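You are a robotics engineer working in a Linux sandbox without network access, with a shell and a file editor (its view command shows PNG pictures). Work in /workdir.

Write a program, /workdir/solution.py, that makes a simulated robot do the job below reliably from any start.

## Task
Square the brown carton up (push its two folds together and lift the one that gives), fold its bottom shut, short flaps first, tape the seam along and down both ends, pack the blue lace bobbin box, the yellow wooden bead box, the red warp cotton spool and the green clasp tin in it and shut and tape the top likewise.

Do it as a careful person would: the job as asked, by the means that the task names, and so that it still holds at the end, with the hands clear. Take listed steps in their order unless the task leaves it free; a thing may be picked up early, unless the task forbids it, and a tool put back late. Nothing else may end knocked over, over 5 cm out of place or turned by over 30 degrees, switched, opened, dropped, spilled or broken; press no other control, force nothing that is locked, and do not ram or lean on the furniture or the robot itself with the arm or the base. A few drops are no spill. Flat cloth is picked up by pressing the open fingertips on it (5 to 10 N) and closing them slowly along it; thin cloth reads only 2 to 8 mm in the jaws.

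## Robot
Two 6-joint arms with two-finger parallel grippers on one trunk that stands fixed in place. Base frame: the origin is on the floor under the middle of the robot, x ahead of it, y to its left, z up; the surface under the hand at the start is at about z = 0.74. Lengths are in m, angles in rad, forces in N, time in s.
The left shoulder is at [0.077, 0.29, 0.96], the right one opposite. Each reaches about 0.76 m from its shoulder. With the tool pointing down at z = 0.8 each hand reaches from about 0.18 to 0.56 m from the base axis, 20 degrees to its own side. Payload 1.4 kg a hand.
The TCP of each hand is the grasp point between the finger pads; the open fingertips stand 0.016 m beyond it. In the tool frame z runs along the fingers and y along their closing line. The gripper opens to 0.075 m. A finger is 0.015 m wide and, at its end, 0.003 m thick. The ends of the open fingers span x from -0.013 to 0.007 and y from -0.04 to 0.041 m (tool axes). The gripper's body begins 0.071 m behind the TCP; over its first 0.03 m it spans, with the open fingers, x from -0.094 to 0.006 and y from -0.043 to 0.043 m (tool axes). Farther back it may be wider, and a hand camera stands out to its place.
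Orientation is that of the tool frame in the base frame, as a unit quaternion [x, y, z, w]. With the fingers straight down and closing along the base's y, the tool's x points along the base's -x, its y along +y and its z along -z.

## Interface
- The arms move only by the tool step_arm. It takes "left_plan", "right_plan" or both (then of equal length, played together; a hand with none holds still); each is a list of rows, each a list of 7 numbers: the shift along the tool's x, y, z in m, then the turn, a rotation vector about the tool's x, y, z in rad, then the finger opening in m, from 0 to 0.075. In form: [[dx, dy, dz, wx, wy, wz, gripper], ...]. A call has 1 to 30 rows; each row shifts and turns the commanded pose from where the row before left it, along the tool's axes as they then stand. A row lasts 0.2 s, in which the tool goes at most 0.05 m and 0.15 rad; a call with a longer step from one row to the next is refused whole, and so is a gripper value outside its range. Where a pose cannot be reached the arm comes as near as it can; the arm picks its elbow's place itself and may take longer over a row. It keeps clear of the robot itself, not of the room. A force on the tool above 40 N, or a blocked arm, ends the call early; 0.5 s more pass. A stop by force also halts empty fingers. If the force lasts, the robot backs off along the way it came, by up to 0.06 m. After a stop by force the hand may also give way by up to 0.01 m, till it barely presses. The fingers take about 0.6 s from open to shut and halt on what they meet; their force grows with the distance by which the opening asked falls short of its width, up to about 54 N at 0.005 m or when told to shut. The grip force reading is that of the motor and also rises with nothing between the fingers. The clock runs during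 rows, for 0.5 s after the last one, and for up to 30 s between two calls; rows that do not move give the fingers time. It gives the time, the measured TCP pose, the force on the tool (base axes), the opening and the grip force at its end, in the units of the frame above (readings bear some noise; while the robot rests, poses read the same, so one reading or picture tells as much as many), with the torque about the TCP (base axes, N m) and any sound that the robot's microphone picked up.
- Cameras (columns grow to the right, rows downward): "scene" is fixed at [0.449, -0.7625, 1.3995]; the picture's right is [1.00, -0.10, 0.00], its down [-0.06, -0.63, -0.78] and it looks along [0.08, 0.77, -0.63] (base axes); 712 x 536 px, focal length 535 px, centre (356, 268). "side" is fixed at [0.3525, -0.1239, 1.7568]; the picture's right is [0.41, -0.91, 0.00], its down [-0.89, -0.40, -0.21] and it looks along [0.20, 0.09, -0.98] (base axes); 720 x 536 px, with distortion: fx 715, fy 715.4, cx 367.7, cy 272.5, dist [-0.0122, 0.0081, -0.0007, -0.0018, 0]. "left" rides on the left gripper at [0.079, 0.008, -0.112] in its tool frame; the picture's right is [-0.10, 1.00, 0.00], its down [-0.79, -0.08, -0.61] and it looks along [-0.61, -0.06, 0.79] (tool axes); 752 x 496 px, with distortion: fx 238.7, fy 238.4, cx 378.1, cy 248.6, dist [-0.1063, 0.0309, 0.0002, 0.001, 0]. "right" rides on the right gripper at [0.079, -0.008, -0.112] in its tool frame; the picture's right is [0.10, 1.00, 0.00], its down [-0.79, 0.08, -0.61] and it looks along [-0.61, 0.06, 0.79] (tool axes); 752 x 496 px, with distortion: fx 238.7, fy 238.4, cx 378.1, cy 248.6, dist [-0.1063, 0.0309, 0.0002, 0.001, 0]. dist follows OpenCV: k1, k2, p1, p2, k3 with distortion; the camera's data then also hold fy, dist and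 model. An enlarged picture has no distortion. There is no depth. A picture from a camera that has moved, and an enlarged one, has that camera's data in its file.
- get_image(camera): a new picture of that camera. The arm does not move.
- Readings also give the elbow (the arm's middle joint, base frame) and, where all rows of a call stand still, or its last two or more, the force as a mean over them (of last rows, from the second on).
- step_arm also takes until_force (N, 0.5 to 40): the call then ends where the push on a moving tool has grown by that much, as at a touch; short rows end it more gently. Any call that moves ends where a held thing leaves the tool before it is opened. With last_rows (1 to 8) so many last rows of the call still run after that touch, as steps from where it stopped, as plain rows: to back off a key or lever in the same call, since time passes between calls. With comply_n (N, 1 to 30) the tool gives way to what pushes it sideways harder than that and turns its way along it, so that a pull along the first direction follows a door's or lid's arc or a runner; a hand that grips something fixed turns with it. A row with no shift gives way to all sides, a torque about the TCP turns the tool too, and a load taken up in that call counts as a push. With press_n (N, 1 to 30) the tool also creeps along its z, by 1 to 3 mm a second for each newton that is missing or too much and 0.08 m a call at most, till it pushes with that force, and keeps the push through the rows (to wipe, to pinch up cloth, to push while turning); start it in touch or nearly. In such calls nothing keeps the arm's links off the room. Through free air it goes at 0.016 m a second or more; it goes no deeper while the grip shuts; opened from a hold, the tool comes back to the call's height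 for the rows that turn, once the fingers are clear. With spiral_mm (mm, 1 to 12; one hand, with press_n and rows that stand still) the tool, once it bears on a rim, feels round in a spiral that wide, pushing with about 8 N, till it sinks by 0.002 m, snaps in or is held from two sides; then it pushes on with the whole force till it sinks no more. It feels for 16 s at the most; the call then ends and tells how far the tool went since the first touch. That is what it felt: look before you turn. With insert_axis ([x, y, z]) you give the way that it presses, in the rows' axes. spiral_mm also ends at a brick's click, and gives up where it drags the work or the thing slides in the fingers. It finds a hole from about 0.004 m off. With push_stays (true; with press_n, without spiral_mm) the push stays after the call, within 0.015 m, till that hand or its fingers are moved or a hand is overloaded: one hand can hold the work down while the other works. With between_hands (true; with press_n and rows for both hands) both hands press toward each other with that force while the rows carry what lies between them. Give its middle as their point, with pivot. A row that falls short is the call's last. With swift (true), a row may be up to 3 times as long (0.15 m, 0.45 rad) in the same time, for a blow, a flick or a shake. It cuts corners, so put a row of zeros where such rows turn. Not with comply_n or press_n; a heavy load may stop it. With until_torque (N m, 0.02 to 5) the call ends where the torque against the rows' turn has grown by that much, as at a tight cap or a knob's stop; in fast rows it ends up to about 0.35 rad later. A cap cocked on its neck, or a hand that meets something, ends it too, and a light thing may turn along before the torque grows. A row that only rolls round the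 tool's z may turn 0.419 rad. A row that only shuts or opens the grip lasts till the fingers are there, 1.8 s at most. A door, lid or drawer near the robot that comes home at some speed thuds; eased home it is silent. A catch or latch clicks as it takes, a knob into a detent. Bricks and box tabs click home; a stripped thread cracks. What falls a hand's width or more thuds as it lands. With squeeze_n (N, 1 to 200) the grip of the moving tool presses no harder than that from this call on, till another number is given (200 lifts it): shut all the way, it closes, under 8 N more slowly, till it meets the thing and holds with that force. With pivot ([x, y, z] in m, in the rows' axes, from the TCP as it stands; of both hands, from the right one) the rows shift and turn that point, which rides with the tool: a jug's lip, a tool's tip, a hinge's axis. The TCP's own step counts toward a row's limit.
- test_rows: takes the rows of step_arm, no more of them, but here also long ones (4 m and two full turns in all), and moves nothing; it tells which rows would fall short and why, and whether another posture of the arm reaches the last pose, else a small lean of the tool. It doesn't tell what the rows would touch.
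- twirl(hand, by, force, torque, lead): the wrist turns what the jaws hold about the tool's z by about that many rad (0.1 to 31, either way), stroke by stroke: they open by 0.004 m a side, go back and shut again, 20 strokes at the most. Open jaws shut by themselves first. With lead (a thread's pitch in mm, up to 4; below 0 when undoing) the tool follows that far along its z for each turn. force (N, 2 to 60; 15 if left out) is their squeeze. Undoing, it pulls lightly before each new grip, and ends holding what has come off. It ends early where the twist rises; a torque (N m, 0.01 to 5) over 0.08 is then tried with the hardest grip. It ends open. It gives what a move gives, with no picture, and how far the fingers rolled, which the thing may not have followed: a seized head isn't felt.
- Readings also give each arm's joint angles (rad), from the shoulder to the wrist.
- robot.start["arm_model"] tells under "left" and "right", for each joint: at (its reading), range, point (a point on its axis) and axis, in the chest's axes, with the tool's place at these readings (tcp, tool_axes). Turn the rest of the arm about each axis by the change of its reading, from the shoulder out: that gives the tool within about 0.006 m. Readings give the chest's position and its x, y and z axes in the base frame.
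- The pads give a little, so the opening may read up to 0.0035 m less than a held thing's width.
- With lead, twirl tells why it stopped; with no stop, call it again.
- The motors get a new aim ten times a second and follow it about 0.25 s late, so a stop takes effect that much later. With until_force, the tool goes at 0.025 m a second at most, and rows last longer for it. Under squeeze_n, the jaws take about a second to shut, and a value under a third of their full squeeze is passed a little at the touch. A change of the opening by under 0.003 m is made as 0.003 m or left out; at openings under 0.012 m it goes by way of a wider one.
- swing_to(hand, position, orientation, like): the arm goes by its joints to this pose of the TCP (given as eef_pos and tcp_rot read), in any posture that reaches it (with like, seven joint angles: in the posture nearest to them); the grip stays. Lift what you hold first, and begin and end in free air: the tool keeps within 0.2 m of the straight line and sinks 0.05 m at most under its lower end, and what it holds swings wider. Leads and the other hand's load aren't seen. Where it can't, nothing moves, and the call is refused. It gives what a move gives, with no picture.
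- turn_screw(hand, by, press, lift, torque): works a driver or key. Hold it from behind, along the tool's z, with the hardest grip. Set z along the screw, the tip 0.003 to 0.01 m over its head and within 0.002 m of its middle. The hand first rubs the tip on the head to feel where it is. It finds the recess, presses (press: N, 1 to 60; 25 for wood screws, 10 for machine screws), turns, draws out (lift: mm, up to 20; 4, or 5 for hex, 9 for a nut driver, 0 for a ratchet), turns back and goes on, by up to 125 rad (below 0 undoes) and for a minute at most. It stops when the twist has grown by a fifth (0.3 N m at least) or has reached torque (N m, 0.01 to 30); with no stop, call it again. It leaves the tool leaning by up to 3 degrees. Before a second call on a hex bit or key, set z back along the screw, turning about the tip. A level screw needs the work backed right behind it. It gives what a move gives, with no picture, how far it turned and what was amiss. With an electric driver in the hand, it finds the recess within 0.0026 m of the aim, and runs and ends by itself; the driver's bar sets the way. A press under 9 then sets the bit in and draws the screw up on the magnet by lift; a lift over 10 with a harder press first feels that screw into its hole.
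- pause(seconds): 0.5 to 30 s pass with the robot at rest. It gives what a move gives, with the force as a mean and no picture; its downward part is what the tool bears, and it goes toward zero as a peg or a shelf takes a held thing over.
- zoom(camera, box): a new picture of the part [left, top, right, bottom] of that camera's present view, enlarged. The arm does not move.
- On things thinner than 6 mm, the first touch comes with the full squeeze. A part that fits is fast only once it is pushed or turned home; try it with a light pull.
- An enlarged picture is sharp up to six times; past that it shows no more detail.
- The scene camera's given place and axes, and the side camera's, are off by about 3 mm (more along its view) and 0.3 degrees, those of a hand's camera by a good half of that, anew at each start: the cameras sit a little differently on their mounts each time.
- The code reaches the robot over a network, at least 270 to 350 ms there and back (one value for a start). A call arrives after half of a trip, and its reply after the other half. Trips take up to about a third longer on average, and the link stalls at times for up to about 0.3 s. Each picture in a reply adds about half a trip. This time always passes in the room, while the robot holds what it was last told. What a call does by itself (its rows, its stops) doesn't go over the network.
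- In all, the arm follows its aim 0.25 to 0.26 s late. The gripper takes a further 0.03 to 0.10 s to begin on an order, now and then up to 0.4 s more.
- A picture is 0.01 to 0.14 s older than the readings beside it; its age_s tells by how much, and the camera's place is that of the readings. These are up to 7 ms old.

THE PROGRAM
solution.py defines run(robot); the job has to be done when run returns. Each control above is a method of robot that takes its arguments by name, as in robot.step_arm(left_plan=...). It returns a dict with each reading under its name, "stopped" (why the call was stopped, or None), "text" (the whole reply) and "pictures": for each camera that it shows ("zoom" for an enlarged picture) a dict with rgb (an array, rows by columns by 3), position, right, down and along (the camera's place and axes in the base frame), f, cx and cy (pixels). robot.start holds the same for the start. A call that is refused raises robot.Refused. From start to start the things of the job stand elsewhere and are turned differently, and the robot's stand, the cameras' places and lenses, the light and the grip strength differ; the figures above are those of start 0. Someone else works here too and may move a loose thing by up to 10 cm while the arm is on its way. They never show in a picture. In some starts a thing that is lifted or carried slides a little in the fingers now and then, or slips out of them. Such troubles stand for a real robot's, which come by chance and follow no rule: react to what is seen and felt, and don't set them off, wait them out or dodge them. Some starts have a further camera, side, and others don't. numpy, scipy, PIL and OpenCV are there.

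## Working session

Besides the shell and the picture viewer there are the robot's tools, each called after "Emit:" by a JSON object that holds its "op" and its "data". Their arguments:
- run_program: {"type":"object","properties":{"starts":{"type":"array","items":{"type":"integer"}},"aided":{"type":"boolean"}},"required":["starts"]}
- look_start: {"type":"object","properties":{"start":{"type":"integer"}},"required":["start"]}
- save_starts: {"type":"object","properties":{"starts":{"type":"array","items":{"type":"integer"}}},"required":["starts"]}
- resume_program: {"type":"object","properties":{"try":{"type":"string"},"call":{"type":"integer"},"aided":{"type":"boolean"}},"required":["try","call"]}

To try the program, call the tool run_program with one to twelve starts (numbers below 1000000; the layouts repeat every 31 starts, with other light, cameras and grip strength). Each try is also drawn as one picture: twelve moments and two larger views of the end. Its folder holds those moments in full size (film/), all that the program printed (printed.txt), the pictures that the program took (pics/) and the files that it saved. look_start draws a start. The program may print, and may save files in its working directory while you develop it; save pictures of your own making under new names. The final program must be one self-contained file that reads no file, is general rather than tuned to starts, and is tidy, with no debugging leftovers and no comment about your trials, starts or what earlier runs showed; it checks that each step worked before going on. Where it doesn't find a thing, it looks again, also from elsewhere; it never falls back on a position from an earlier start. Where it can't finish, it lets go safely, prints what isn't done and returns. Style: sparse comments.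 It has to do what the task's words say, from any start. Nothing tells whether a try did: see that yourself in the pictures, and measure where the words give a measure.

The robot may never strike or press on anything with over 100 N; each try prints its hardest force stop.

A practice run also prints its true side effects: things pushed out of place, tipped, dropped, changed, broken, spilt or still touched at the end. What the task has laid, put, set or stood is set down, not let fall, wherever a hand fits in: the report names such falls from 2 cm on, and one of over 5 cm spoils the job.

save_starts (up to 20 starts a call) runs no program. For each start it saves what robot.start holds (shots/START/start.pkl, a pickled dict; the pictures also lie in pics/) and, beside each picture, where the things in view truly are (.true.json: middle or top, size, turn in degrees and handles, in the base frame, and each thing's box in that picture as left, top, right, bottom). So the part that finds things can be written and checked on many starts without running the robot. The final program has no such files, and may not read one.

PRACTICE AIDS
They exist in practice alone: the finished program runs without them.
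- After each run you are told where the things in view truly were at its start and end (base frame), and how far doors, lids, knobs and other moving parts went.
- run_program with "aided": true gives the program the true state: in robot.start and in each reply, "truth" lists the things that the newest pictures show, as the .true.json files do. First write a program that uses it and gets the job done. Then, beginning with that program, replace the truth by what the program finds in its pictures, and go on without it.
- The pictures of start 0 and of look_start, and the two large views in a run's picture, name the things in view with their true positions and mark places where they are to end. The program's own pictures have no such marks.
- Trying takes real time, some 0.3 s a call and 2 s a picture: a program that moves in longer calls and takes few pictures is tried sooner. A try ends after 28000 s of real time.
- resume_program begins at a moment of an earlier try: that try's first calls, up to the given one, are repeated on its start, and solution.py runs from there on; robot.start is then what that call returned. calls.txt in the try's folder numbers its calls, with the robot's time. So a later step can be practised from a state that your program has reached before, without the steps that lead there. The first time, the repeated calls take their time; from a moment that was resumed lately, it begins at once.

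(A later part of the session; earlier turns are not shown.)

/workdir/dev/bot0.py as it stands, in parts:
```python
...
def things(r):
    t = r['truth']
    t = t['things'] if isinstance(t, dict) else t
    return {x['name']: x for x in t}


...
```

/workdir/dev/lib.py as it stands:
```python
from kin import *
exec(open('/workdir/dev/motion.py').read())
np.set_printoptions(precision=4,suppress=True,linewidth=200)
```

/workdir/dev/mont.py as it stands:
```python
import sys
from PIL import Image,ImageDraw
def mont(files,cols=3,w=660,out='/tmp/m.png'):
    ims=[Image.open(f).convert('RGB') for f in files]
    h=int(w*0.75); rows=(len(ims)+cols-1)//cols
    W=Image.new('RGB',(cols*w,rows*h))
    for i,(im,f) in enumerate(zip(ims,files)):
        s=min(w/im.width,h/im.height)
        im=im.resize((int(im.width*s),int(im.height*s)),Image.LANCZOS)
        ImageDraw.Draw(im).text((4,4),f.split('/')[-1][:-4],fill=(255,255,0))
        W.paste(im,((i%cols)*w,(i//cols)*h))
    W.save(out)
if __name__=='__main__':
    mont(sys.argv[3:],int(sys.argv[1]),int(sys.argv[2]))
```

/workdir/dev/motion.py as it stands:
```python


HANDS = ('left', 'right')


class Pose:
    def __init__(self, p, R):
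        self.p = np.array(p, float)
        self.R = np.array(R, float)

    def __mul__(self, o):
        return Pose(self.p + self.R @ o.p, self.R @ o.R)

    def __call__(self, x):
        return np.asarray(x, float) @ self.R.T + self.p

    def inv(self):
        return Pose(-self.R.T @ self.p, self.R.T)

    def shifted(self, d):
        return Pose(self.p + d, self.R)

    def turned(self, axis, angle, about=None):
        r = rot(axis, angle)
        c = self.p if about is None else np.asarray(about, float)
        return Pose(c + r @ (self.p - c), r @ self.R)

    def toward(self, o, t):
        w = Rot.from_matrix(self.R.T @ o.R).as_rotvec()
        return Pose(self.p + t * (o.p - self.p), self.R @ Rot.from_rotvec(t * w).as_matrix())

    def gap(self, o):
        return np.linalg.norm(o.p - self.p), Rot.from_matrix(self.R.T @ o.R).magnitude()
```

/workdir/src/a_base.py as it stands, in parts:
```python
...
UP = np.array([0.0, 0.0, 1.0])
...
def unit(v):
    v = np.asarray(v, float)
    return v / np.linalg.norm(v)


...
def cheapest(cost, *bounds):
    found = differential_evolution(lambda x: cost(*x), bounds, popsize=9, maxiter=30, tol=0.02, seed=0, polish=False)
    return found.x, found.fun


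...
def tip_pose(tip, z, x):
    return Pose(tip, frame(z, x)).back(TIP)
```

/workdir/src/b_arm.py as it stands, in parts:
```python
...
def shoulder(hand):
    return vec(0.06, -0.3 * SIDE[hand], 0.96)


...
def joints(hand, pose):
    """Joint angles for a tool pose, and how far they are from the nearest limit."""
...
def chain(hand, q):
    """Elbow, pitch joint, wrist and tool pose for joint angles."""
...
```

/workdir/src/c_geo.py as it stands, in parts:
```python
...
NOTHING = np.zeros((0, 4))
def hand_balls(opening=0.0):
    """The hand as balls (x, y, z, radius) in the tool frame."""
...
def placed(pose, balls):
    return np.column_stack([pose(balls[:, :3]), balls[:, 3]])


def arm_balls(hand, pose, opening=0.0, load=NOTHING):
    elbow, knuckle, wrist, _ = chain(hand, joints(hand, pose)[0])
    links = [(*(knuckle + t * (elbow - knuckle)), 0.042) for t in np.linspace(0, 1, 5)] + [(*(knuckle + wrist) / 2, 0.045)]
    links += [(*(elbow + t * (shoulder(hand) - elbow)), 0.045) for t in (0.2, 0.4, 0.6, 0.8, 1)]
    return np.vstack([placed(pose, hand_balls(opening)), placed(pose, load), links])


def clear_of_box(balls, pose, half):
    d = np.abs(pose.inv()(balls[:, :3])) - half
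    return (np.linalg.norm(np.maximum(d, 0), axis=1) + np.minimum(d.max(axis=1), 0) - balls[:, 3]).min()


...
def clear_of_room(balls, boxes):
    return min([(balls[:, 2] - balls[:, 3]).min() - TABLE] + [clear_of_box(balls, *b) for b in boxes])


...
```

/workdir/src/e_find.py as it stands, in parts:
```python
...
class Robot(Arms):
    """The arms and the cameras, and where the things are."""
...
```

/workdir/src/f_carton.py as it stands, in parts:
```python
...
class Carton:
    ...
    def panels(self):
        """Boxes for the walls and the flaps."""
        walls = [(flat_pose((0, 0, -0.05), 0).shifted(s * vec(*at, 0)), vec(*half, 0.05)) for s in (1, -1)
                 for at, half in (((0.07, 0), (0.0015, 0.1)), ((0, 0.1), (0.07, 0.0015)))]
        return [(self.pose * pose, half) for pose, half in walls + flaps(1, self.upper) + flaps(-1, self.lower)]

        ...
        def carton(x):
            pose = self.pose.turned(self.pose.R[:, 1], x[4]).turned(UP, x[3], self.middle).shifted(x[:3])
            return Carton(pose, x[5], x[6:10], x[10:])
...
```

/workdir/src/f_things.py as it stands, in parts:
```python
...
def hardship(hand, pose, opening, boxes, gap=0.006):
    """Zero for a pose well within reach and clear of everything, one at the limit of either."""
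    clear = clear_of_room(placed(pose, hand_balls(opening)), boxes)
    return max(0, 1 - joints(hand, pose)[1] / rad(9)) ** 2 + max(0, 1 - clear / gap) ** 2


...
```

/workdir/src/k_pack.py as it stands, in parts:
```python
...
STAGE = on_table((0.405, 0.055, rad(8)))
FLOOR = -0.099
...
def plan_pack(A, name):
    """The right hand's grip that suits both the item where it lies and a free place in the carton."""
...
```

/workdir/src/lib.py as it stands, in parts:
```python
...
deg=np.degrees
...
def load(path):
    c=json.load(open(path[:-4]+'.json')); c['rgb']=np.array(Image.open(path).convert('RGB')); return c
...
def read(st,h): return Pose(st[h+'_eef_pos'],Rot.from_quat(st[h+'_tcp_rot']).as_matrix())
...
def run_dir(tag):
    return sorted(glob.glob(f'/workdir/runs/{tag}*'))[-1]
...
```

```bash
cd /workdir; cat src/k_pack.py src/l_job.py src/x_job.py src/x_t.py src/dev.py src/cfg.py; cat last.sh logs.sh
```

```text
# ---------------------------------------------------------------- packing

STAGE = on_table((0.405, 0.055, rad(8)))
FLOOR = -0.099
# Where in the carton each item is lowered, and how far it is then slid along the seam.
SLOTS = dict(zip(ITEMS, ((0.012, 0.015, 0), (-0.014, 0.046, 0.011), (-0.012, -0.022, 0.015), (-0.004, -0.063, 0))))


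def contents(A, *without):
    return [bounds(A.carton.pose * pose, SHAPES[name]) for name, pose in A.packed.items() if name not in without]


def plan_pack(A, name):
    """The right hand's grip that suits both the item where it lies and a free place in the carton."""
    length, width, height = ITEMS[name][1]
    *wish, slide = SLOTS[name]
    outside = room(A, name, 'carton') + A.carton.panels()[:8]
    inside = A.carton.panels()[:8] + contents(A)
    opening = min(OPEN, width + 0.024)
    corners = item_shape(name)
    rim = np.column_stack([np.vstack([corners, (corners + np.roll(corners, 2, axis=0)) / 2]), np.zeros(2 * len(corners))])

    def way(spin, pitch, depth, along, lean, x, y, swing):
        start = A.things[name].turned(UP, spin if name in ROUND else np.pi * round(spin / np.pi))
        grip = item_grip(name, pitch, depth, along * (length - width))
        slot = A.carton.pose * flat_pose((x, y, FLOOR), np.copysign(np.pi / 2, y) + swing)
        end = slot.turned(slot.R[:, 0], lean)
        return slot, start * grip, end.shifted((slot.p[2] - end(corners)[:, 2].min()) * UP) * grip

    def cost(spin, pitch, depth, along, lean, x, y, swing):
        slot, pick, put = way(spin, pitch, depth, along, lean, x, y, swing)
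        wishes = (0.018 - depth) / 0.02, along / 2, lean / 0.4, (x - wish[0]) / 0.03, (y - wish[1]) / 0.03, swing / 0.5
        gap = min(clear_of_box(placed(slot, rim), *box) for box in inside)
        return (np.square(wishes).sum() + max(0, 1 - gap / 0.012) ** 2
                + sum(hardship('right', pose, opening, outside, 0.012) for pose in (pick, pick.back(0.075)))
                + hardship('right', put.shifted(slide * A.carton.pose.R[:, 1]), width + 0.004, inside, 0.008))

    x, price = cheapest(cost, (-np.pi, np.pi), (-0.55, 0.65), (0.01, 0.02), (-0.8, 0.8), (-0.2, 0.2), (-0.03, 0.03), (-0.07, 0.07), (-0.3, 0.3))
    log('   pack', name, np.degrees(x[[0, 1, 4, 7]]).round(), x[[2, 3, 5, 6]], round(price, 2))
    return price, *way(*x), opening


def find_packed(A, name, views):
    """Measures the item's place on the carton's floor; tells whether it is seen there."""
    guess = A.carton.pose * A.packed[name]
    hiding = [pose(CUBE * half) for pose, half in A.carton.panels()[:8] + contents(A, name)]
    fit = Fit(views, lambda x: [(s, paint, hiding) for s, paint, _ in moved(flat_pose((x[0], x[1], guess.p[2]), x[2]), SHAPES[name])],
              numbers(guess), (0.01, 0.01, 1e-3 if name in ROUND else 0.1)).solve(24)
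    found = flat_pose((*fit.x[:2], guess.p[2]), fit.x[2])
    log('   packed', name, numbers(A.packed[name]), numbers(A.carton.pose.inv() * found), round(fit.support, 2),
        [(v.name, int(h.sum()), int(c.sum())) for v, h, c in zip(views, fit.hits, fit.counts)], numbers(found), true_of(A, name))
    if fit.support > 0.35:
        A.packed[name] = A.carton.pose.inv() * found
    return fit.support > 0.35


def shove(A, name):
    """Pushes an item against the far wall, to leave room for the fingers beside it."""
    x, y, _ = A.packed[name].p
    half = ITEMS[name][1][1] / 2

    def at(x, height):
        return A.carton.pose * tip_pose((x, y, FLOOR + height), (x / 0.16, 0.3, -1), (0, -1, 0))

    near, far = x - half - 0.014, 0.0685 - 2 * half - 0.001
    A.move(right=at(near, 0.06), grip={'right': 0})
    A.move(right=at(near, 0.008), step=0.015)
    A.move(right=[at(far, 0.008), at(far - 0.008, 0.008), at(0, 0.06)], step=0.01)
    A.packed[name] = flat_pose((0.068 - half, y, FLOOR), np.pi / 2)


def pack(A, name):
    width = ITEMS[name][1][1]
    bring(A, PACKING, 0.035, 12)
    if name not in A.things:
        seek(A, name)
    for _ in range(3):
        if A.things[name].near(Pose(STAGE.p, A.things[name].R), 0.1, 1) and plan_pack(A, name)[0] < 1:
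            break
        shift_item(A, name, free_place(A, name, STAGE, 0.02))
    rest(A, 'left')
    slot = put = None

    def plan():
        nonlocal slot, put
        price, slot, pick, put, opening = plan_pack(A, name)
        if price > 2.5:
            raise Trouble(f'the {name} lies awkwardly')
        slot, put = [A.carton.pose.inv() * pose for pose in (slot, put)]
        return pick, opening

    pick = take(A, 'right', name, width, plan)
    A.load['right'] = item_balls(name, pick.inv() * A.things[name])
    over = lambda: eased('right', A.carton.pose * put.shifted(0.195 * UP), rad(3))
    A.move(right=eased('right', pick.shifted(0.09 * UP), rad(3)))
    A.carton = approach(A, None, right=over())
    box, slide = A.carton.pose, vec(0, SLOTS[name][2], 0)
    A.move(right=[over(), box * put.shifted(0.05 * UP)], step=0.02)
    A.move(right=box * put.shifted(0.014 * UP), step=0.012)
    error = np.clip(A.read('right').p - A.cmd['right'].p, -0.004, 0.004)
    log('   lowering', error)
    A.move(right=[(box * put.shifted(d)).shifted(-0.7 * error) for d in (0, slide)], step=0.007, rest=1)
    del A.held['right'], A.things[name]
    A.load['right'] = NOTHING
    A.packed[name] = slot.shifted(slide)
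    A.jaws('right', width + 0.006)
    A.move(right=box * put.shifted(slide).back(0.04), step=0.015)
    if len(A.packed) == 1:
        shove(A, name)
    A.move(right=[eased('right', box * put.shifted(0.1 * UP), rad(3)), over()])
    A.jaws('right', OPEN)
    views = look_all(A)
    A.carton = A.carton.fitted(views)
    if not find_packed(A, name, views):
        log('!!NOT SEEN')


# ---------------------------------------------------------------- the job

WORKPLACE = on_table((0.44, -0.15, 0)), (0.18, 0.235, 0.1)


def get_ready(A):
    A.calibrate(A.survey())
    for name in SHAPES:
        if name not in A.things:
            seek(A, name)


def clear_table(A):
    """Takes the tape gun and the items out of the carton's way."""
    flat = A.things['carton']
    sweep = [bounds(flat.toward(SQUARING, t), SHAPES['carton']) for t in np.linspace(0.2, 1, 5)]
    if not A.things['gun'].near(Pose(A.things['gun'].p, GUN_READY.R), 1, 10):
        shift_gun(A, free_place(A, 'gun', GUN_READY, 0.02, sweep))
    for name in sorted(ITEMS, key=lambda n: A.things[n].p[0] if n in A.things else 0):
        if name not in A.things:
            seek(A, name)
        if min(clear_of_box(outline_points(name, A.things[name]), *box) - gap for box, gap in [(WORKPLACE, 0)] + [(b, 0.012) for b in sweep]) < 0:
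            shift_item(A, name, free_place(A, name, on_table((0.47, 0.25, 0)), 0.035, sweep + [WORKPLACE]))


def open_up(A):
    for _ in range(8):
        see_flat(A)
        start = A.things['carton']
        if start.near(SQUARING, 0.022, 7):
            return square(A)
        drag(A, on_table((*SQUARING.p[:2], start.yaw + np.clip(wrap(SQUARING.yaw - start.yaw), -0.6, 0.6))))
    raise Trouble('the flat carton does not come to its place')


def check_flaps(A, which, low, high, what):
    angles = np.degrees(A.carton.flap_angles(inspect(A, 0.15), -40, 5, 50, 90))
    log('   flaps', angles.round())
    A.carton.upper = rad(angles)
    if not ((low < angles[which]) & (angles[which] < high)).all():
        raise Trouble(what)


def close_short(A, most):
    inspect(A)
    if not A.carton.place.near(TAPING, 0.07, 50):
        bring(A, TAPING)
    fold_short(A, most)
    check_flaps(A, [2, 3], 45, 180, 'a short flap stays up')


def close_long(A):
    bring(A, TAPING, 0.03, 10)
    fold_long(A)
    check_flaps(A, [0, 1], 32, 180, 'a long flap stays up')


def seal(A):
    bring(A, TAPING, 0.03, 10)
    tape(A)
    views = inspect(A)
    log('   taped', A.carton.taped(views))
    if (A.carton.taped(views) < 0.1).any():
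        raise Trouble('the tape does not cover the seam and both ends')


def open_top(A):
    bring(A, PACKING, 0.018, 6)
    spread(A)
    check_flaps(A, [2, 3], -100, -24, 'a short flap stands in the way')


def put_back(A):
    shift_gun(A, A.home)
    if not A.things['gun'].near(A.home, 0.03, 15):
        raise Trouble('the tape gun is not back in its place')


def let_go(A):
    """Sets down what is held and draws both hands back."""
    for h in HANDS:
        try:
            if h in A.held:
                name, _, pose, _ = A.held[h]
                A.move(**{h: eased(h, A.read(h).back(0.03).shifted(0.06 * UP))})
                go(A, room(A, name), **{h: eased(h, pose.shifted(0.07 * UP))})
                set_down(A, h, pose)
            A.load[h] = NOTHING
            A.move(**{h: A.read(h)}, grip={h: min(OPEN, A.opening(h) + 0.008)}, squeeze_n=200)
            A.move(**{h: eased(h, A.read(h).back(0.06).shifted(0.02 * UP))}, step=0.02)
            A.reset(h)
        except (Trouble, A.robot.Refused) as trouble:
            print(f'While letting go: {trouble}')


def insist(A, step, *arguments):
    for tries_left in range(3, -1, -1):
        try:
            return step(A, *arguments)
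        except (Trouble, A.robot.Refused) as trouble:
            print(f'Setback: {trouble}')
            log('!!SETBACK', step.__name__, trouble)
            let_go(A)
            if not tries_left:
                raise Trouble(trouble)


JOB = [('find the things', get_ready),
       ('make room', clear_table),
       ('square the carton up', open_up),
       ('stand it bottom up', upend),
       ("fold the bottom's short flaps", close_short, 157),
       ("fold the bottom's long flaps", close_long),
       ('tape the bottom', seal),
       ('change ends', change_ends),
       ('turn the carton over', turn_over),
       ('open the top', open_top),
       *[(f'pack the {name}', pack, name) for name in ITEMS],
       ("fold the top's short flaps", close_short, 142),
       ("fold the top's long flaps", close_long),
       ('tape the top', seal),
       ('put the tape gun back', put_back)]


def run(robot):
    A, S = begin(robot, CK)
    for k, (what, *step) in enumerate(JOB):
        if k <= S.get('k', FIRST - 1):
            continue
        log('==== STEP', k, what, 't', A.state['time'])
        try:
            insist(A, *step)
        except Trouble as trouble:
            print(f'Not done ({trouble}): ' + '; '.join(s[0] for s in JOB[k:]))
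            return
        mark(A, f's{k}', k=k)
        if k >= LAST:
            return
def run(robot):
    A, S = begin(robot, CK)
    if A.table is None: A.table = np.ones(GRID.shape[:2]) * ((GRID[..., 0] > 0.26) & (GRID[..., 0] < 0.62))
    for k, name in enumerate(ITEMS):
        if name in A.packed: continue
        pack(A, name)
        show(A, at=A.carton.middle, size=0.2)
        mark(A, f'p{k}')
# ---- dev only
import pickle, base64, zlib
np.set_printoptions(precision=4, suppress=True, linewidth=200)
LOG = open('log.txt', 'w')
REC = []


def log(*a):
    print(*a, file=LOG, flush=True)


class Proxy:
    def __init__(self, robot, n=0):
        self._r = robot
        self.n = n
        self.start = robot.start
        self.Refused = robot.Refused
        self.truth = {}; self.now = {}
        self._take(robot.start)

    def _take(self, r):
        t = r.get('truth')
        if t:
            t = t['things'] if isinstance(t, dict) else t
            self.now = {x['name']: x for x in t}
            self.truth.update(self.now)

    def __getattr__(self, name):
        f = getattr(self._r, name)
        def call(**kw):
            r = f(**kw)
            self.n += 1
            self._take(r)
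            return r
        return call


_send = Arms.send


def send(self, track, **options):
    for h, t in track.items():
        m = margin(h, t)
        if m < 0.026:
            k = int(np.argmin([joints(h, p)[1] for p in t]))
            log('   !!MARGIN', h, round(np.degrees(m), 1), 'call', self.robot.n + 1, 'row', k, np.round(np.degrees(joints(h, t[k])[0])))
    n = max(map(len, track.values()))
    at = lambda h, k: actual(h, track[h][k], self.fault[h]) if h in track else self.cmd[h]
    apart = min((clear_of_balls(*[arm_balls(h, at(h, k), self.grip[h]) for h in HANDS]), k) for k in range(n))
    if apart[0] < 0.015:
        log('   !!APART', round(apart[0], 3), 'row', apart[1], 'of', n, 'call', self.robot.n + 1)
    aim = {h: actual(h, t[-1], self.fault[h]) for h, t in track.items()}
    try:
        _send(self, track, **options)
    finally:
        report(self, track, aim)


def report(self, track, aim):
    REC.append((self.robot.n, {h: (c.p, c.R) for h, c in self.cmd.items()}, {k: v for k, v in self.state.items() if k != 'pictures'}))
    extra = [l[:110] for l in self.state['text'].split('\n') if not l.startswith(('time', 'left_', 'right_', 'chest', 'stops so')) and 'joints allow' not in l]
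    for h in track:
        m = self.read(h)
        i = lambda v: ' '.join(f'{x:.0f}' for x in v)
        log(f"#{self.robot.n} t{self.state['time']:.0f} {h[0]} [{i(m.p * 1000)}] e[{i((m.p - aim[h].p) * 1000)}|"
            f"{i(np.degrees(Rot.from_matrix(m.R @ aim[h].R.T).as_rotvec()))}] F[{i(self.force(h))}] o{self.opening(h) * 1000:.1f}", extra or '')
        extra = None


Arms.send = send


def show(arms, cam='scene', at=None, size=0.2):
    r = arms.robot
    if at is not None:
        c = CAMS[cam]
        q = np.array([c['right'], c['down'], c['along']]) @ (np.asarray(at) - c['position'])
        x, y, w = c['cx'] + c['f'] * q[0] / q[2], c['cy'] + c['f'] * q[1] / q[2], c['f'] * size / q[2]
        H, W = c['shape']
        x, y = np.clip(x, w, W - w), np.clip(y, 0.75 * w, H - 0.75 * w)
        r.zoom(camera=cam, box=[int(x - w), int(y - 0.75 * w), int(x + w), int(y + 0.75 * w)])
    else:
        r.get_image(camera=cam)
    th = getattr(r, 'now', {})
    short = lambda n: ''.join(w[0] for w in n.split()[2:4])
    log(f'   PIC{r.n}', ' '.join(f"{short(n)}={t['now']:.0f}" for n, t in sorted(th.items()) if 'now' in t and 'carton' in n),
        *[f"{n[-6:]}{t['centre']} {t.get('yaw', '')} {t.get('tilt', '')}" for n, t in sorted(th.items()) if n in ('brown carton', 'red tape gun')])
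    return th


CAMS = {}


def truth(A):
    t = A.robot.truth
    if 'brown carton left wall' in t and 'brown carton right wall' in t:
        l, r = [vec(*t[f'brown carton {n} wall']['centre']) for n in HANDS]
        short = lambda n: ''.join(w[0] for w in n.split()[2:4])
        log('   TRUE ', (l + r) / 2, round(np.degrees(bearing(l - r)) - 90), ' '.join(f"{short(n)}={x['now']:.0f}" for n, x in sorted(t.items()) if 'now' in x and 'carton' in n))


def begin(robot, packed=None):
    """Returns the robot and a dict of saved variables."""
    if packed is None:
        arms = Robot(Proxy(robot))
        for k, c in robot.start['pictures'].items():
            CAMS[k] = {**{a: b for a, b in c.items() if a != 'rgb'}, 'shape': c['rgb'].shape[:2]}
        return arms, {}
    n, state, cams, truth, saved = loads(zlib.decompress(base64.b64decode(packed)))
    arms = Robot.__new__(Robot)
    arms.carton = None; arms.heard = ''; arms.held = {}; arms.packed = {}; arms.doubts = []; arms.home = None; arms.table = None
    arms.__dict__.update(state)
    arms.robot, arms.state = Proxy(robot, n), robot.start
    if arms.carton: c = arms.carton; arms.carton = Carton(c.pose, c.skew, c.upper, c.lower)
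    arms.robot.truth = truth
    CAMS.update(cams)
    return arms, saved


def dumps(x):
    import io
    class P(pickle.Pickler):
        def persistent_id(self, o):
            if isinstance(o, type) and globals().get(o.__name__) is o:
                return o.__name__
    f = io.BytesIO(); P(f, protocol=2).dump(x)
    return f.getvalue()


def loads(b):
    import io
    class U(pickle.Unpickler):
        def persistent_load(self, name):
            return globals()[name]
    return U(io.BytesIO(b)).load()


def mark(arms, name, **saved):
    if not REC or REC[-1][0] != arms.robot.n:
        arms.move(right=arms.cmd['right'])
    data = (arms.robot.n, {k: v for k, v in arms.__dict__.items() if k not in ('robot', 'state')}, CAMS, arms.robot.truth, saved)
    open(f'ck_{name}.txt', 'w').write(base64.b64encode(zlib.compress(dumps(data))).decode())
    pickle.dump(REC, open('rec.pkl', 'wb'))
    log(f'== MARK {name} call {arms.robot.n}')



_view = Robot.view
VIEWS = []


def view(self, camera, pic):
    v = _view(self, camera, pic)
    VIEWS.append((self.robot.n, camera, {k: x for k, x in self.state.items() if k not in ('pictures', 'truth', 'arm_model')},
                  {k: x for k, x in pic.items() if k != 'rgb'}, v.pose.p, v.pose.R, v.balls, dict(self.robot.now)))
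    pickle.dump(VIEWS, open('views.pkl', 'wb'))
    return v


Robot.view = view

FAKE = False


def where(A, cam=None, **k):
    G = A.carton.pose.inv() * A.read('right') * WORK_GRIP.inv()
    msg = f"   roller {np.round(G.p * 1000)} lean {np.degrees(np.arctan2(-G.R[1, 0], -G.R[2, 0])):.0f} side {np.degrees(np.arcsin(G.R[0, 0])):.0f} yaw {np.degrees(np.arcsin(G.R[1, 2])):.0f}"
    if cam:
        th = show(A, cam, **k)
        if 'red tape gun' in th:
            c = A.carton.pose.inv()(th['red tape gun']['centre'])
            msg += f" true-est centre {np.round((c - G((-0.1415, 0.0505, 0))) * 1000)}"
    log(msg)


def true_box(A):
    t = A.robot.now
    g = lambda n: vec(*t[n]['centre']) if n in t else None
    l, r, f, b = g('brown carton left wall'), g('brown carton right wall'), g('brown carton'), g('brown carton back wall')
    c = (l + r) / 2 if l is not None and r is not None else (f + b) / 2 if b is not None and f is not None else None
    if c is None or f is None:
        return log('   BOX ?', l, r, f, b)
    x = unit(c - f)
    log('   BOX', c, 'roll', round(np.degrees(np.arctan2(-x[2], np.hypot(x[0], x[1])))), 'left', l, 'right', r)


def true_of(A, name):
    t = A.robot.now.get({'gun': 'red tape gun'}.get(name, name))
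    return t and (t['centre'], t.get('yaw'), t.get('tilt'))
WATCH = False
FIRST, LAST = 0, 99
#!/bin/bash
# last.sh cols width [first picture index] : log + montage of the newest run
d=$(ls -d /workdir/runs/* | tail -1); echo $d; cat $d/log.txt | cut -c1-260 | tail -${4:-60}
python3 /workdir/dev/mont.py ${1:-3} ${2:-500} $(ls $d/pics/*.png | grep -v /000_ | tail -${3:-12})
#!/bin/bash
# logs.sh pattern : matching log lines of all starts of the newest run
n=$(ls /workdir/runs | tail -1 | cut -d_ -f1); date
for d in /workdir/runs/${n}_*; do echo "--- $(basename $d)"; grep -- "$1" $d/log.txt | cut -c1-${2:-200}; tail -4 $d/printed.txt | cut -c1-200; done
```

```bash
cd /workdir/src; python3 - <<'E'
import re
s=open('c_geo.py').read()
s=s.replace('''def arm_balls(hand, pose, opening=0.0, load=NOTHING):
    elbow, knuckle, wrist, _ = chain(hand, joints(hand, pose)[0])
    links = [(*(knuckle + t * (elbow - knuckle)), 0.042) for t in np.linspace(0, 1, 5)] + [(*(knuckle + wrist) / 2, 0.045)]
''','''def arm_balls(hand, pose, opening=0.0, load=NOTHING):
    elbow, knuckle, wrist, _ = chain(hand, joints(hand, pose)[0])
    motor = wrist + 0.062 * np.cross(unit(wrist - knuckle), unit(np.cross(UP, wrist - shoulder(hand))))
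    links = [(*(knuckle + wrist) / 2, 0.045), (*motor, 0.037)] + [(*(knuckle + t * (elbow - knuckle)), 0.042) for t in np.linspace(0, 1, 5)]
''')
open('c_geo.py','w').write(s)
s=open('f_things.py').read()
s=s.replace("clear = clear_of_room(placed(pose, hand_balls(opening)), boxes)","clear = clear_of_room(arm_balls(hand, pose, opening), boxes)")
open('f_things.py','w').write(s)
E
cat lib.py; cat fake.py; ls ../runs | tail -5; ls ../runs/068_start24; grep -v '^#' ../runs/068_start24/log.txt | cut -c1-220 | tail -70
```

```text
import sys, json, glob, pickle, os
from PIL import Image
for f in sorted(glob.glob('/workdir/src/[a-w]_*.py')):
    exec(compile(open(f).read(), f, 'exec'))
np.set_printoptions(precision=4,suppress=True,linewidth=200)
deg=np.degrees
def log(*a): pass
def load(path):
    c=json.load(open(path[:-4]+'.json')); c['rgb']=np.array(Image.open(path).convert('RGB')); return c
def start_of(s):
    st=pickle.load(open(f'/workdir/shots/{s}/start.pkl','rb'))
    return st,{t['name']:t for c in st['pictures'] for t in json.load(open(f'/workdir/shots/{s}/pics/000_{c}.true.json'))['things']}
def read(st,h): return Pose(st[h+'_eef_pos'],Rot.from_quat(st[h+'_tcp_rot']).as_matrix())
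def flat_true(T):
    t=T['brown carton back wall']; v=-unit(vec(*t['axis'][:2],0)); u=np.cross(v,UP)
    a,b=[vec(*T[f'brown carton back {n} flap']['centre']) for n in('bottom','top')] if 'brown carton back top flap' in T and 'brown carton back bottom flap' in T else (0*v,v)
    return flat_pose(vec(*t['centre'][:2],TABLE)-0.07*u,bearing(v))
def overlay(sights,scale=1):
    ims={}
    for view,pose,solids,tint,others in sights:
        im=ims.setdefault(id(view),cv2.resize(view.rgb.astype(np.uint8),None,fx=scale,fy=scale,interpolation=cv2.INTER_CUBIC))
        w,n=outline(view,pose,solids,others)
        if not len(w): continue
        uv=view.project(w@np.vstack(solids),pose); e=edge_profiles(view,uv,n,tint,1).max(axis=1)
        for p,g in zip(uv,e): cv2.circle(im,tuple(int(v) for v in ((p+0.5)*scale-0.5)*16),16,(0,255,0) if g>0.5 else (255,0,255),-1,cv2.LINE_AA,4)
    return list(ims.values())
def sheet(ims,cols,w,path='/tmp/m.png'):
    ims=[cv2.resize(i,(w,int(w*i.shape[0]/i.shape[1])),interpolation=cv2.INTER_AREA) for i in ims]; h=max(i.shape[0] for i in ims)
    W=np.zeros((h*((len(ims)+cols-1)//cols),w*cols,3),np.uint8)
    for k,i in enumerate(ims): W[k//cols*h:k//cols*h+i.shape[0],k%cols*w:k%cols*w+w]=i
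    Image.fromarray(W).save(path)
def run_dir(tag):
    return sorted(glob.glob(f'/workdir/runs/{tag}*'))[-1]
def recorded(tag):
    d=run_dir(tag); V=pickle.load(open(d+'/views.pkl','rb')); out=[]
    files=sorted(glob.glob(d+'/pics/*.png'),key=lambda f:int(os.path.basename(f).split('_')[0]))
    metas={f:json.load(open(f[:-4]+'.json')) for f in files}
    for n,cam,st,meta,p,R,balls,now in V:
        f=next(f for f in files if (n==0)==('/000_' in f) and np.allclose(metas[f]['position'],meta['position'],atol=2e-4) and abs(metas[f]['f']-meta['f'])<0.2); files.remove(f)
        pic=dict(meta); pic['rgb']=np.array(Image.open(f).convert('RGB')); out.append((n,cam,st,pic,Pose(p,R),balls,now))
    return out
def resurvey(tag):
    R=recorded(tag)
    class B: pass
    b=B(); b.start=dict(R[0][2]); b.start['pictures']={r[1]:r[3] for r in R if r[0]==0}
    A=Robot(b); views=[]
    for n,cam,st,pic,*_ in R:
        if n>21: break
        A.state=st; views.append(A.view(cam,pic))
    T={}
    for r in R[:16][::-1]: T.update(r[6])
    return A,views,T
def as_seen(tag,calls=None):
    out=[]
    for n,cam,st,pic,P,balls,now in recorded(tag):
        if calls is None or n in calls:
            v=View(pic,P,balls,cam); v.n=n; v.now=now; v.state=st; out.append(v)
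    return out
def paint_fit(fit,scale=1):
    return overlay([(v,fit.camera(k),s,p,o) for k,v in enumerate(fit.views) for s,p,o in fit.shapes(fit.x)],scale)
def crop(view,im,centre,size):
    s=im.shape[1]/view.rgb.shape[1]; u,v=view.project(np.array([centre]))[0]*s; w=size*view.focal[0]/np.linalg.norm(centre-view.pose.p)*s
    M=np.array([[150/w,0,150-150*u/w],[0,150/w,150-150*v/w]]); return cv2.warpAffine(im,M,(300,300),flags=cv2.INTER_AREA)

def true_of(*a): pass
def truth(*a): pass
"""Dry run of solution.py on a perfect robot: catches typos and reach problems."""
import sys,pickle,json,os,numpy as np
from scipy.spatial.transform import Rotation as Rot
os.makedirs('/tmp/fake',exist_ok=True); os.chdir('/tmp/fake')
s=int(sys.argv[1]); ns={'__name__':'solution'}
exec(open('/workdir/solution.py').read(),ns)
class R:
    class Refused(Exception): pass
    def __init__(r):
        r.start=pickle.load(open(f'/workdir/shots/{s}/start.pkl','rb'))
        r.start['truth']=[t for c in r.start['pictures'] for t in json.load(open(f'/workdir/shots/{s}/pics/000_{c}.true.json'))['things']]
        r.st={k:v for k,v in r.start.items() if k not in('pictures','truth')}; r.st['text']=''; r.st['heard']='rip snap'
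        if ns.get('CK'):
            cmd=ns['loads'](ns['zlib'].decompress(ns['base64'].b64decode(ns['CK'])))[1]['sent']
            for h,P in cmd.items(): r.st[h+'_eef_pos']=r.start[h+'_eef_pos']=P.p; r.st[h+'_tcp_rot']=r.start[h+'_tcp_rot']=Rot.from_matrix(P.R).as_quat()
    def step_arm(r,**k):
        for h in('left','right'):
            p=np.array(r.st[h+'_eef_pos']);Q=Rot.from_quat(r.st[h+'_tcp_rot'])
            for w in k.get(h+'_plan',[]):
                assert np.linalg.norm(w[:3])<=.0501 and np.linalg.norm(w[3:6])<=.1501,w
                p=p+Q.apply(w[:3]);Q=Q*Rot.from_rotvec(w[3:6]);r.st[h+'_opening']=w[6]
            r.st[h+'_eef_pos']=p;r.st[h+'_tcp_rot']=Q.as_quat()
        r.st['time']+=.85+.2*len(k.get('left_plan',k.get('right_plan')))
        return dict(r.st)
    def swing_to(r,**k): return dict(r.st)
    def pause(r,seconds): r.st['time']+=seconds; return dict(r.st)
    def get_image(r,camera): return {'pictures':{camera:r.start['pictures'][camera]},'truth':r.start['truth']}
    def zoom(r,camera,box): return {'pictures':{'zoom':r.start['pictures'][camera]},'truth':r.start['truth']}
ns['Robot'].feel=lambda self,**p:self.move(**p)
ns['FAKE']=True
exec("""
Carton.fitted=lambda self,*a,**k:setattr(self,'support',1-0.01*abs(self.tilt)*len(k)) or self
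Carton.flap_angles=lambda self,*a:self.upper
Carton.taped=lambda self,*a:np.ones(3)
spot=find_packed=lambda *a:True
WIDTH=[0]
_take=take
def take(A,hand,name,width,plan):
    WIDTH[0]=width; return _take(A,hand,name,width,plan)
Arms.opening=lambda self,h:self.held[h][1] if h in self.held else self.grip[h] or WIDTH[0]
def calibrate(self,views):
    T=self.robot.truth
    for n in ITEMS: self.things[n]=on_table((*T[n]['centre'][:2],rad(T[n].get('yaw',0))))
    t=T['brown carton back wall']; v=-unit(vec(*t['axis'][:2],0))
    self.things['carton']=flat_pose(vec(*t['centre'][:2],TABLE)-0.07*np.cross(v,UP),bearing(v))
    g=T.get('red tape gun',{'centre':(0.5,-0.48),'yaw':5})
    self.things['gun']=on_table((*g['centre'][:2],rad(g['yaw'])))
    self.table=table_map(views[:len(self.robot.start['pictures'])],self.things)
Robot.calibrate=calibrate
Robot.look=lambda self,*c:[]
LOW_SPOTS=[]
_report=report
def report(self,track,aim):
    _report(self,track,aim)
    if 'left' in track and not self.held:
        for p in track['left']:
            b=placed(p,hand_balls(self.grip['left'])); LOW_SPOTS.append((self.robot.n,b[b[:,2]-b[:,3]<0.79]))
""",ns)
src=open('/workdir/solution.py').read()
exec(src[src.index('def square(A)'):src.index('# ---',src.index('def square(A)'))].replace('0.002 < closer < 0.03','True'),ns)
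if len(sys.argv)>2: exec(sys.argv[2],ns)
ns['run'](R())
L=open('log.txt').read().split('\n')
print('\n'.join(l[:150] for l in L if any(w in l for w in ('!!','STEP','plan','stance','pack')))); print([l for l in L if l.startswith('#')][-1])
pickle.dump(ns['LOW_SPOTS'],open('low.pkl','wb'))
064_start24
065_start24
066_start24
067_start24
068_start24
calls.txt
ck_p0.txt
ck_p1.txt
ck_p2.txt
ck_p3.txt
film
film.png
log.txt
pics
printed.txt
rec.pkl
solution.py
views.pkl
   carton [ 0.4426 -0.1856  0.1248] [  7.   0.   3.  -3.   1. -37. -43.  87.  87.  95.  95.] 0.72
   TRUE  [ 0.4415 -0.189   0.791 ] 6 bb=90 bt=1 bw=93 fb=90 ft=-1 lb=91 lt=-36 lw=87 rb=92 rt=-44 rw=87
   plan left blue lace bobbin box [ 0. -0.  0.  0.] [0.0612 0.0149] 0.02
   plan right blue lace bobbin box [34.  8.  8. -4.] [0.056  0.0082] 0.91
   plan left blue lace bobbin box [ 0. -0.  0.  0.] [0.0612 0.0149] 0.02
   spot blue lace bobbin box [0.3525 0.2258 0.0633] [0.3517 0.2258 0.0656] 0.89 83 ([0.352, 0.221, 0.754], -176.0, 0)
   spot blue lace bobbin box [0.405  0.055  0.1439] [0.4039 0.0555 0.1425] 0.88 85 ([0.403, 0.051, 0.754], -172.0, 0)
   pack blue lace bobbin box [-22.   7.  -2.  -2.] [ 0.0114 -0.0727  0.0108  0.0154] 0.2
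   pack blue lace bobbin box [-22.   7.  -2.  -2.] [ 0.0114 -0.0727  0.0108  0.0154] 0.2
   spot blue lace bobbin box [0.4039 0.0555 0.1425] [0.4041 0.0552 0.1418] 0.86 80 ([0.403, 0.051, 0.754], -172.0, 0)
   carton [ 0.4422 -0.1852  0.1206] [  7.   0.   3.  -2.   2. -36. -44.  87.  87.  95.  95.] 0.79
   lowering [-0.0003  0.0009  0.0024]
   carton [ 0.4465 -0.1874  0.1427] [  8.   0.   3.  -3.   2. -35. -45.  87.  87.  95.  95.] 0.76
   packed blue lace bobbin box [0.048  0.0154 1.5708] [0.0405 0.021  1.5988] 0.9 [('left', 0, 0), ('right', 56, 58), ('scene', 16, 17), ('side', 28, 29)] [ 0.4836 -0.1609  1.7415] ([0.482, -0.164, 0.76], -80.0, 0)
   PIC297 bb=90 bt=1 bw=93 fb=90 ft=-1 lb=90 lt=-36 lw=87 rt=-44 rw=87 carton[0.516, -0.178, 0.791] -82.0 90
== MARK p0 call 298
   carton [ 0.4467 -0.1884  0.1445] [  8.   0.   2.  -3.   1. -36. -44.  87.  87.  95.  95.] 0.71
   TRUE  [ 0.446  -0.1915  0.791 ] 8 bb=90 bt=1 bw=93 fb=90 ft=-1 lb=90 lt=-36 lw=87 rb=90 rt=-44 rw=87
   plan left yellow wooden bead box [26. -1. -1.  0.] [0.0678 0.0185] 0.15
   plan right yellow wooden bead box [56.  5.  5. -1.] [0.0674 0.0082] 1.23
   plan left yellow wooden bead box [26. -1. -1.  0.] [0.0678 0.0185] 0.15
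   spot yellow wooden bead box [0.6017 0.1393 0.4462] [0.6038 0.1413 0.4494] 0.84 67 ([0.601, 0.135, 0.758], -154.0, 0)
   spot yellow wooden bead box [0.405  0.055  0.1439] [0.403  0.0553 0.1574] 0.83 67 ([0.4, 0.052, 0.758], -171.0, 0)
   pack yellow wooden bead box [-24.  14.   9.  -6.] [ 0.011  -0.3264 -0.0219  0.0408] 0.58
   pack yellow wooden bead box [-24.  14.   9.  -6.] [ 0.011  -0.3264 -0.0219  0.0408] 0.58
   spot yellow wooden bead box [0.403  0.0553 0.1574] [0.4019 0.0562 0.1522] 0.87 71 ([0.4, 0.052, 0.758], -171.0, 0)
   carton [ 0.4466 -0.1884  0.1411] [  8.   0.   3.  -3.   2. -36. -44.  87.  87.  95.  95.] 0.76
   lowering [ 0.0007 -0.0005  0.0014]
   carton [ 0.4439 -0.1857  0.1271] [  7.   0.   3.  -2.   2. -36. -44.  87.  87.  95.  95.] 0.76
   packed yellow wooden bead box [-0.0219  0.0518  1.4599] [-0.0185  0.0467  1.473 ] 0.7 [('left', 0, 0), ('right', 42, 49), ('scene', 21, 30), ('side', 10, 17)] [ 0.4196 -0.1417  1.6001] ([0.418, -0.145, 0.764], -88.0, 
   PIC340 bb=90 bt=1 bw=93 fb=90 ft=-1 lb=90 lt=-36 lw=87 rt=-44 rw=87 carton[0.514, -0.177, 0.791] -83.0 90
== MARK p1 call 341
   carton [ 0.444  -0.1858  0.1297] [  7.   0.   3.  -3.   1. -36. -44.  87.  87.  95.  95.] 0.71
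   TRUE  [ 0.4435 -0.189   0.791 ] 7 bb=90 bt=1 bw=93 fb=90 ft=-1 lb=90 lt=-36 lw=87 rb=90 rt=-44 rw=87
   plan left red warp cotton spool [ 0.  0.  0. 13.] [0.0673 0.018 ] 0.0
   plan right red warp cotton spool [ -0.   0.   0. 147.] [0.0693 0.018 ] 0.0
   plan left red warp cotton spool [ 0.  0.  0. 13.] [0.0673 0.018 ] 0.0
   spot red warp cotton spool [0.2594 0.1132 1.1999] [0.2595 0.1124 1.1999] 0.56 33 ([0.259, 0.109, 0.761], -59.0, 0)
   spot red warp cotton spool [0.405  0.055  0.3693] [0.4027 0.0555 0.3693] 0.57 34 ([0.402, 0.051, 0.761], 69.0, 0)
   pack red warp cotton spool [-49.   9.  -5.   0.] [ 0.0154  0.1288 -0.0172 -0.028 ] 0.17
   pack red warp cotton spool [-49.   9.  -5.   0.] [ 0.0154  0.1288 -0.0172 -0.028 ] 0.17
   spot red warp cotton spool [0.4027 0.0555 0.3693] [0.402  0.0566 0.3693] 0.6 37 ([0.402, 0.051, 0.761], 69.0, 0)
   carton [ 0.444  -0.1837  0.128 ] [  7.   0.   3.  -3.   2. -35. -45.  87.  87.  95.  95.] 0.76
   lowering [-0.0005  0.0019  0.0019]
   carton [ 0.444  -0.1842  0.127 ] [  7.   0.   3.  -3.   3. -35. -45.  87.  87.  95.  95.] 0.73
   packed red warp cotton spool [-0.0172 -0.013  -1.5688] [-0.0153 -0.0161 -1.5688] 0.68 [('left', 0, 1), ('right', 22, 25), ('scene', 5, 11), ('side', 13, 14)] [ 0.4309 -0.202  -1.4418] ([0.429, -0.207, 0.766], 11.0, 5)
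   PIC383 bb=90 bt=1 bw=93 fb=90 ft=-1 lt=-36 lw=87 rb=90 rt=-44 rw=87 carton[0.514, -0.177, 0.791] -83.0 90
== MARK p2 call 384
   carton [ 0.4438 -0.186   0.1295] [  7.   0.   2.  -3.   1. -36. -44.  87.  87.  95.  95.] 0.71
   TRUE  [ 0.4435 -0.189   0.791 ] 7 bb=90 bt=1 bw=93 fb=90 ft=-1 lb=90 lt=-36 lw=87 rb=90 rt=-44 rw=87
   plan left green clasp tin [  0.   0.   0. -15.] [0.0649 0.018 ] 0.0
   plan right green clasp tin [47.  0.  0.  2.] [0.0638 0.0177] 0.48
   plan left green clasp tin [  0.   0.   0. -15.] [0.0649 0.018 ] 0.0
   spot green clasp tin [0.4901 0.2055 0.0541] [0.4889 0.2059 0.0541] 0.58 58 ([0.489, 0.201, 0.757], -168.0, 0)
   spot green clasp tin [ 0.405   0.055  -0.1142] [ 0.4031  0.0561 -0.1142] 0.64 65 ([0.401, 0.051, 0.758], -52.0, 0)
   pack green clasp tin [ 5. 33. -4.  6.] [ 0.0137  0.0531 -0.0047 -0.0689] 0.47
   pack green clasp tin [ 5. 33. -4.  6.] [ 0.0137  0.0531 -0.0047 -0.0689] 0.47
   spot green clasp tin [ 0.4031  0.0561 -0.1142] [ 0.4025  0.0556 -0.1142] 0.64 61 ([0.401, 0.051, 0.758], -52.0, 0)
   carton [ 0.4439 -0.1837  0.1273] [  7.   0.   3.  -3.   2. -35. -44.  87.  87.  95.  95.] 0.73
   lowering [ 0.0002 -0.0002  0.0013]
   carton [ 0.441  -0.1786  0.1207] [  7.   0.   3.  -2.   3. -35. -44.  87.  87.  95.  95.] 0.74
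   packed green clasp tin [-0.0047 -0.0689 -1.4728] [ 0.0025 -0.0643 -1.4728] 0.58 [('left', 0, 2), ('right', 38, 51), ('scene', 12, 24), ('side', 20, 34)] [ 0.4513 -0.2422 -1.3521] ([0.45, -0.246, 0.764], -120.0, 0)
   PIC426 bb=90 bt=1 bw=93 fb=90 ft=-1 lt=-36 lw=87 rb=90 rt=-44 rw=87 carton[0.511, -0.172, 0.791] -83.0 90
== MARK p3 call 427
```

```bash
cd /workdir; cat >> src/lib.py <<'E'
def state_of(tag, name):
    import base64, zlib, io
    class U(pickle.Unpickler):
        def persistent_load(self, n): return globals()[n]
    n, state, cams, tr, saved = U(io.BytesIO(zlib.decompress(base64.b64decode(open(run_dir(tag)+f'/ck_{name}.txt').read())))).load()
    A = Robot.__new__(Robot); A.__dict__.update(state); return A
E
cat > /tmp/a.py <<'E'
exec(open('/workdir/src/lib.py').read())
import time
A=state_of('068_start24','p0')
pan=A.carton.panels()[:8]
for x in (0.012-0.034, 0.0, 0.0275):
  for tx in (-0.15,0,0.1,0.17,0.25):
    r=[]
    for ty in (0.15,0.3,0.45):
        P=A.carton.pose*tip_pose((x,0.015,FLOOR+0.008),(tx,ty,-1),(0,-1,0))
        r.append((round(clear_of_room(arm_balls('right',P,0),pan[:8]),3), round(min(clear_of_box(arm_balls('right',P,0),*b) for b in pan),3), round(deg(joints('right',P)[1]))))
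    print(x,tx,[q[1:] for q in r])
def log(*a): print(*a)
A=state_of('068_start24','p2')
A.things['green clasp tin']=STAGE
t=time.time(); plan_pack(A,'green clasp tin'); print(time.time()-t)
A=state_of('068_start24','p1')
A.things['red warp cotton spool']=STAGE
t=time.time(); plan_pack(A,'red warp cotton spool'); print(time.time()-t)
A=state_of('068_start24','p0')
A.things['yellow wooden bead box']=STAGE
t=time.time(); plan_pack(A,'yellow wooden bead box'); print(time.time()-t)
A.packed={}
A.things['blue lace bobbin box']=STAGE
t=time.time(); plan_pack(A,'blue lace bobbin box'); print(time.time()-t)
E
python3 /tmp/a.py
```

```text
-0.022000000000000002 -0.15 [(np.float64(-0.019), 37), (np.float64(-0.018), 37), (np.float64(-0.021), 34)]
-0.022000000000000002 0 [(np.float64(0.002), 41), (np.float64(-0.011), 38), (np.float64(-0.012), 34)]
-0.022000000000000002 0.1 [(np.float64(-0.009), 42), (np.float64(-0.011), 38), (np.float64(-0.012), 34)]
-0.022000000000000002 0.17 [(np.float64(-0.016), 42), (np.float64(-0.016), 38), (np.float64(-0.018), 35)]
-0.022000000000000002 0.25 [(np.float64(-0.028), 43), (np.float64(-0.028), 39), (np.float64(-0.028), 35)]
0.0 -0.15 [(np.float64(-0.016), 33), (np.float64(-0.014), 35), (np.float64(-0.017), 33)]
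0.0 0 [(np.float64(-0.007), 41), (np.float64(-0.011), 37), (np.float64(-0.012), 34)]
0.0 0.1 [(np.float64(0.008), 41), (np.float64(-0.011), 37), (np.float64(-0.012), 34)]
0.0 0.17 [(np.float64(-0.002), 41), (np.float64(-0.012), 38), (np.float64(-0.012), 34)]
0.0 0.25 [(np.float64(-0.014), 42), (np.float64(-0.014), 38), (np.float64(-0.015), 35)]
0.0275 -0.15 [(np.float64(-0.013), 25), (np.float64(-0.013), 27), (np.float64(-0.015), 28)]
0.0275 0 [(np.float64(-0.006), 40), (np.float64(-0.011), 37), (np.float64(-0.012), 33)]
0.0275 0.1 [(np.float64(-0.004), 40), (np.float64(-0.011), 37), (np.float64(-0.012), 34)]
0.0275 0.17 [(np.float64(0.002), 40), (np.float64(-0.012), 37), (np.float64(-0.012), 34)]
0.0275 0.25 [(np.float64(0.007), 41), (np.float64(-0.013), 37), (np.float64(-0.013), 34)]
   pack green clasp tin [-5. 34.  5.  6.] [ 0.0113 -0.106   0.0038 -0.0691] 0.82
3.1906538009643555
   pack red warp cotton spool [51.  9. -1.  1.] [ 0.0142  0.0328 -0.0124 -0.0264] 0.32
3.2884552478790283
   pack yellow wooden bead box [48. 20.  3.  0.] [ 0.0107 -0.411  -0.0155  0.0452] 0.61
3.0786118507385254
   pack blue lace bobbin box [-68.  10.  -7.  -2.] [0.012  0.124  0.0076 0.0122] 0.39
3.085832357406616
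```

```bash
cd /workdir; cat > /tmp/a.py <<'E'
exec(open('/workdir/src/lib.py').read())
A=state_of('068_start24','p0')
pan=A.carton.panels()[:8]
for h in (0.008,0.013):
 for y in (0.0,0.015):
  for x in (0.012-0.034, 0.0, 0.0275):
    at=lambda tx,ty:A.carton.pose*tip_pose((x,y,FLOOR+h),(tx,ty,-1),(0,-1,0))
    s,c=cheapest(lambda *s:hardship('right',at(*s),0,pan,0.03),(-0.3,0.4),(-0.3,0.4))
    print(h,y,x,s,round(clear_of_room(arm_balls('right',at(*s),0),pan),4))
E
python3 /tmp/a.py; python3 dev/mont.py 2 700 runs/068_start24/pics/*zoom*.png; ls runs/068_start24/pics | tail
```

```text
0.008 0.0 -0.022000000000000002 [-0.0125  0.1107] 0.0031
0.008 0.0 0.0 [0.1108 0.09  ] 0.0078
0.008 0.0 0.0275 [0.2454 0.0687] 0.0081
0.008 0.015 -0.022000000000000002 [-0.0163  0.154 ] 0.0036
0.008 0.015 0.0 [0.1069 0.1462] 0.0089
0.008 0.015 0.0275 [0.2195 0.1492] 0.0074
0.013 0.0 -0.022000000000000002 [-0.0258  0.1381] 0.0045
0.013 0.0 0.0 [0.1081 0.0919] 0.011
0.013 0.0 0.0275 [0.2408 0.0773] 0.0116
0.013 0.015 -0.022000000000000002 [-0.0305  0.1937] 0.005
0.013 0.015 0.0 [0.1042 0.1502] 0.0122
0.013 0.015 0.0275 [0.2182 0.1521] 0.0111
476_left.json
476_left.png
477_right.json
477_right.png
478_scene.json
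478_scene.png
479_side.json
479_side.png
480_zoom.json
480_zoom.png
```

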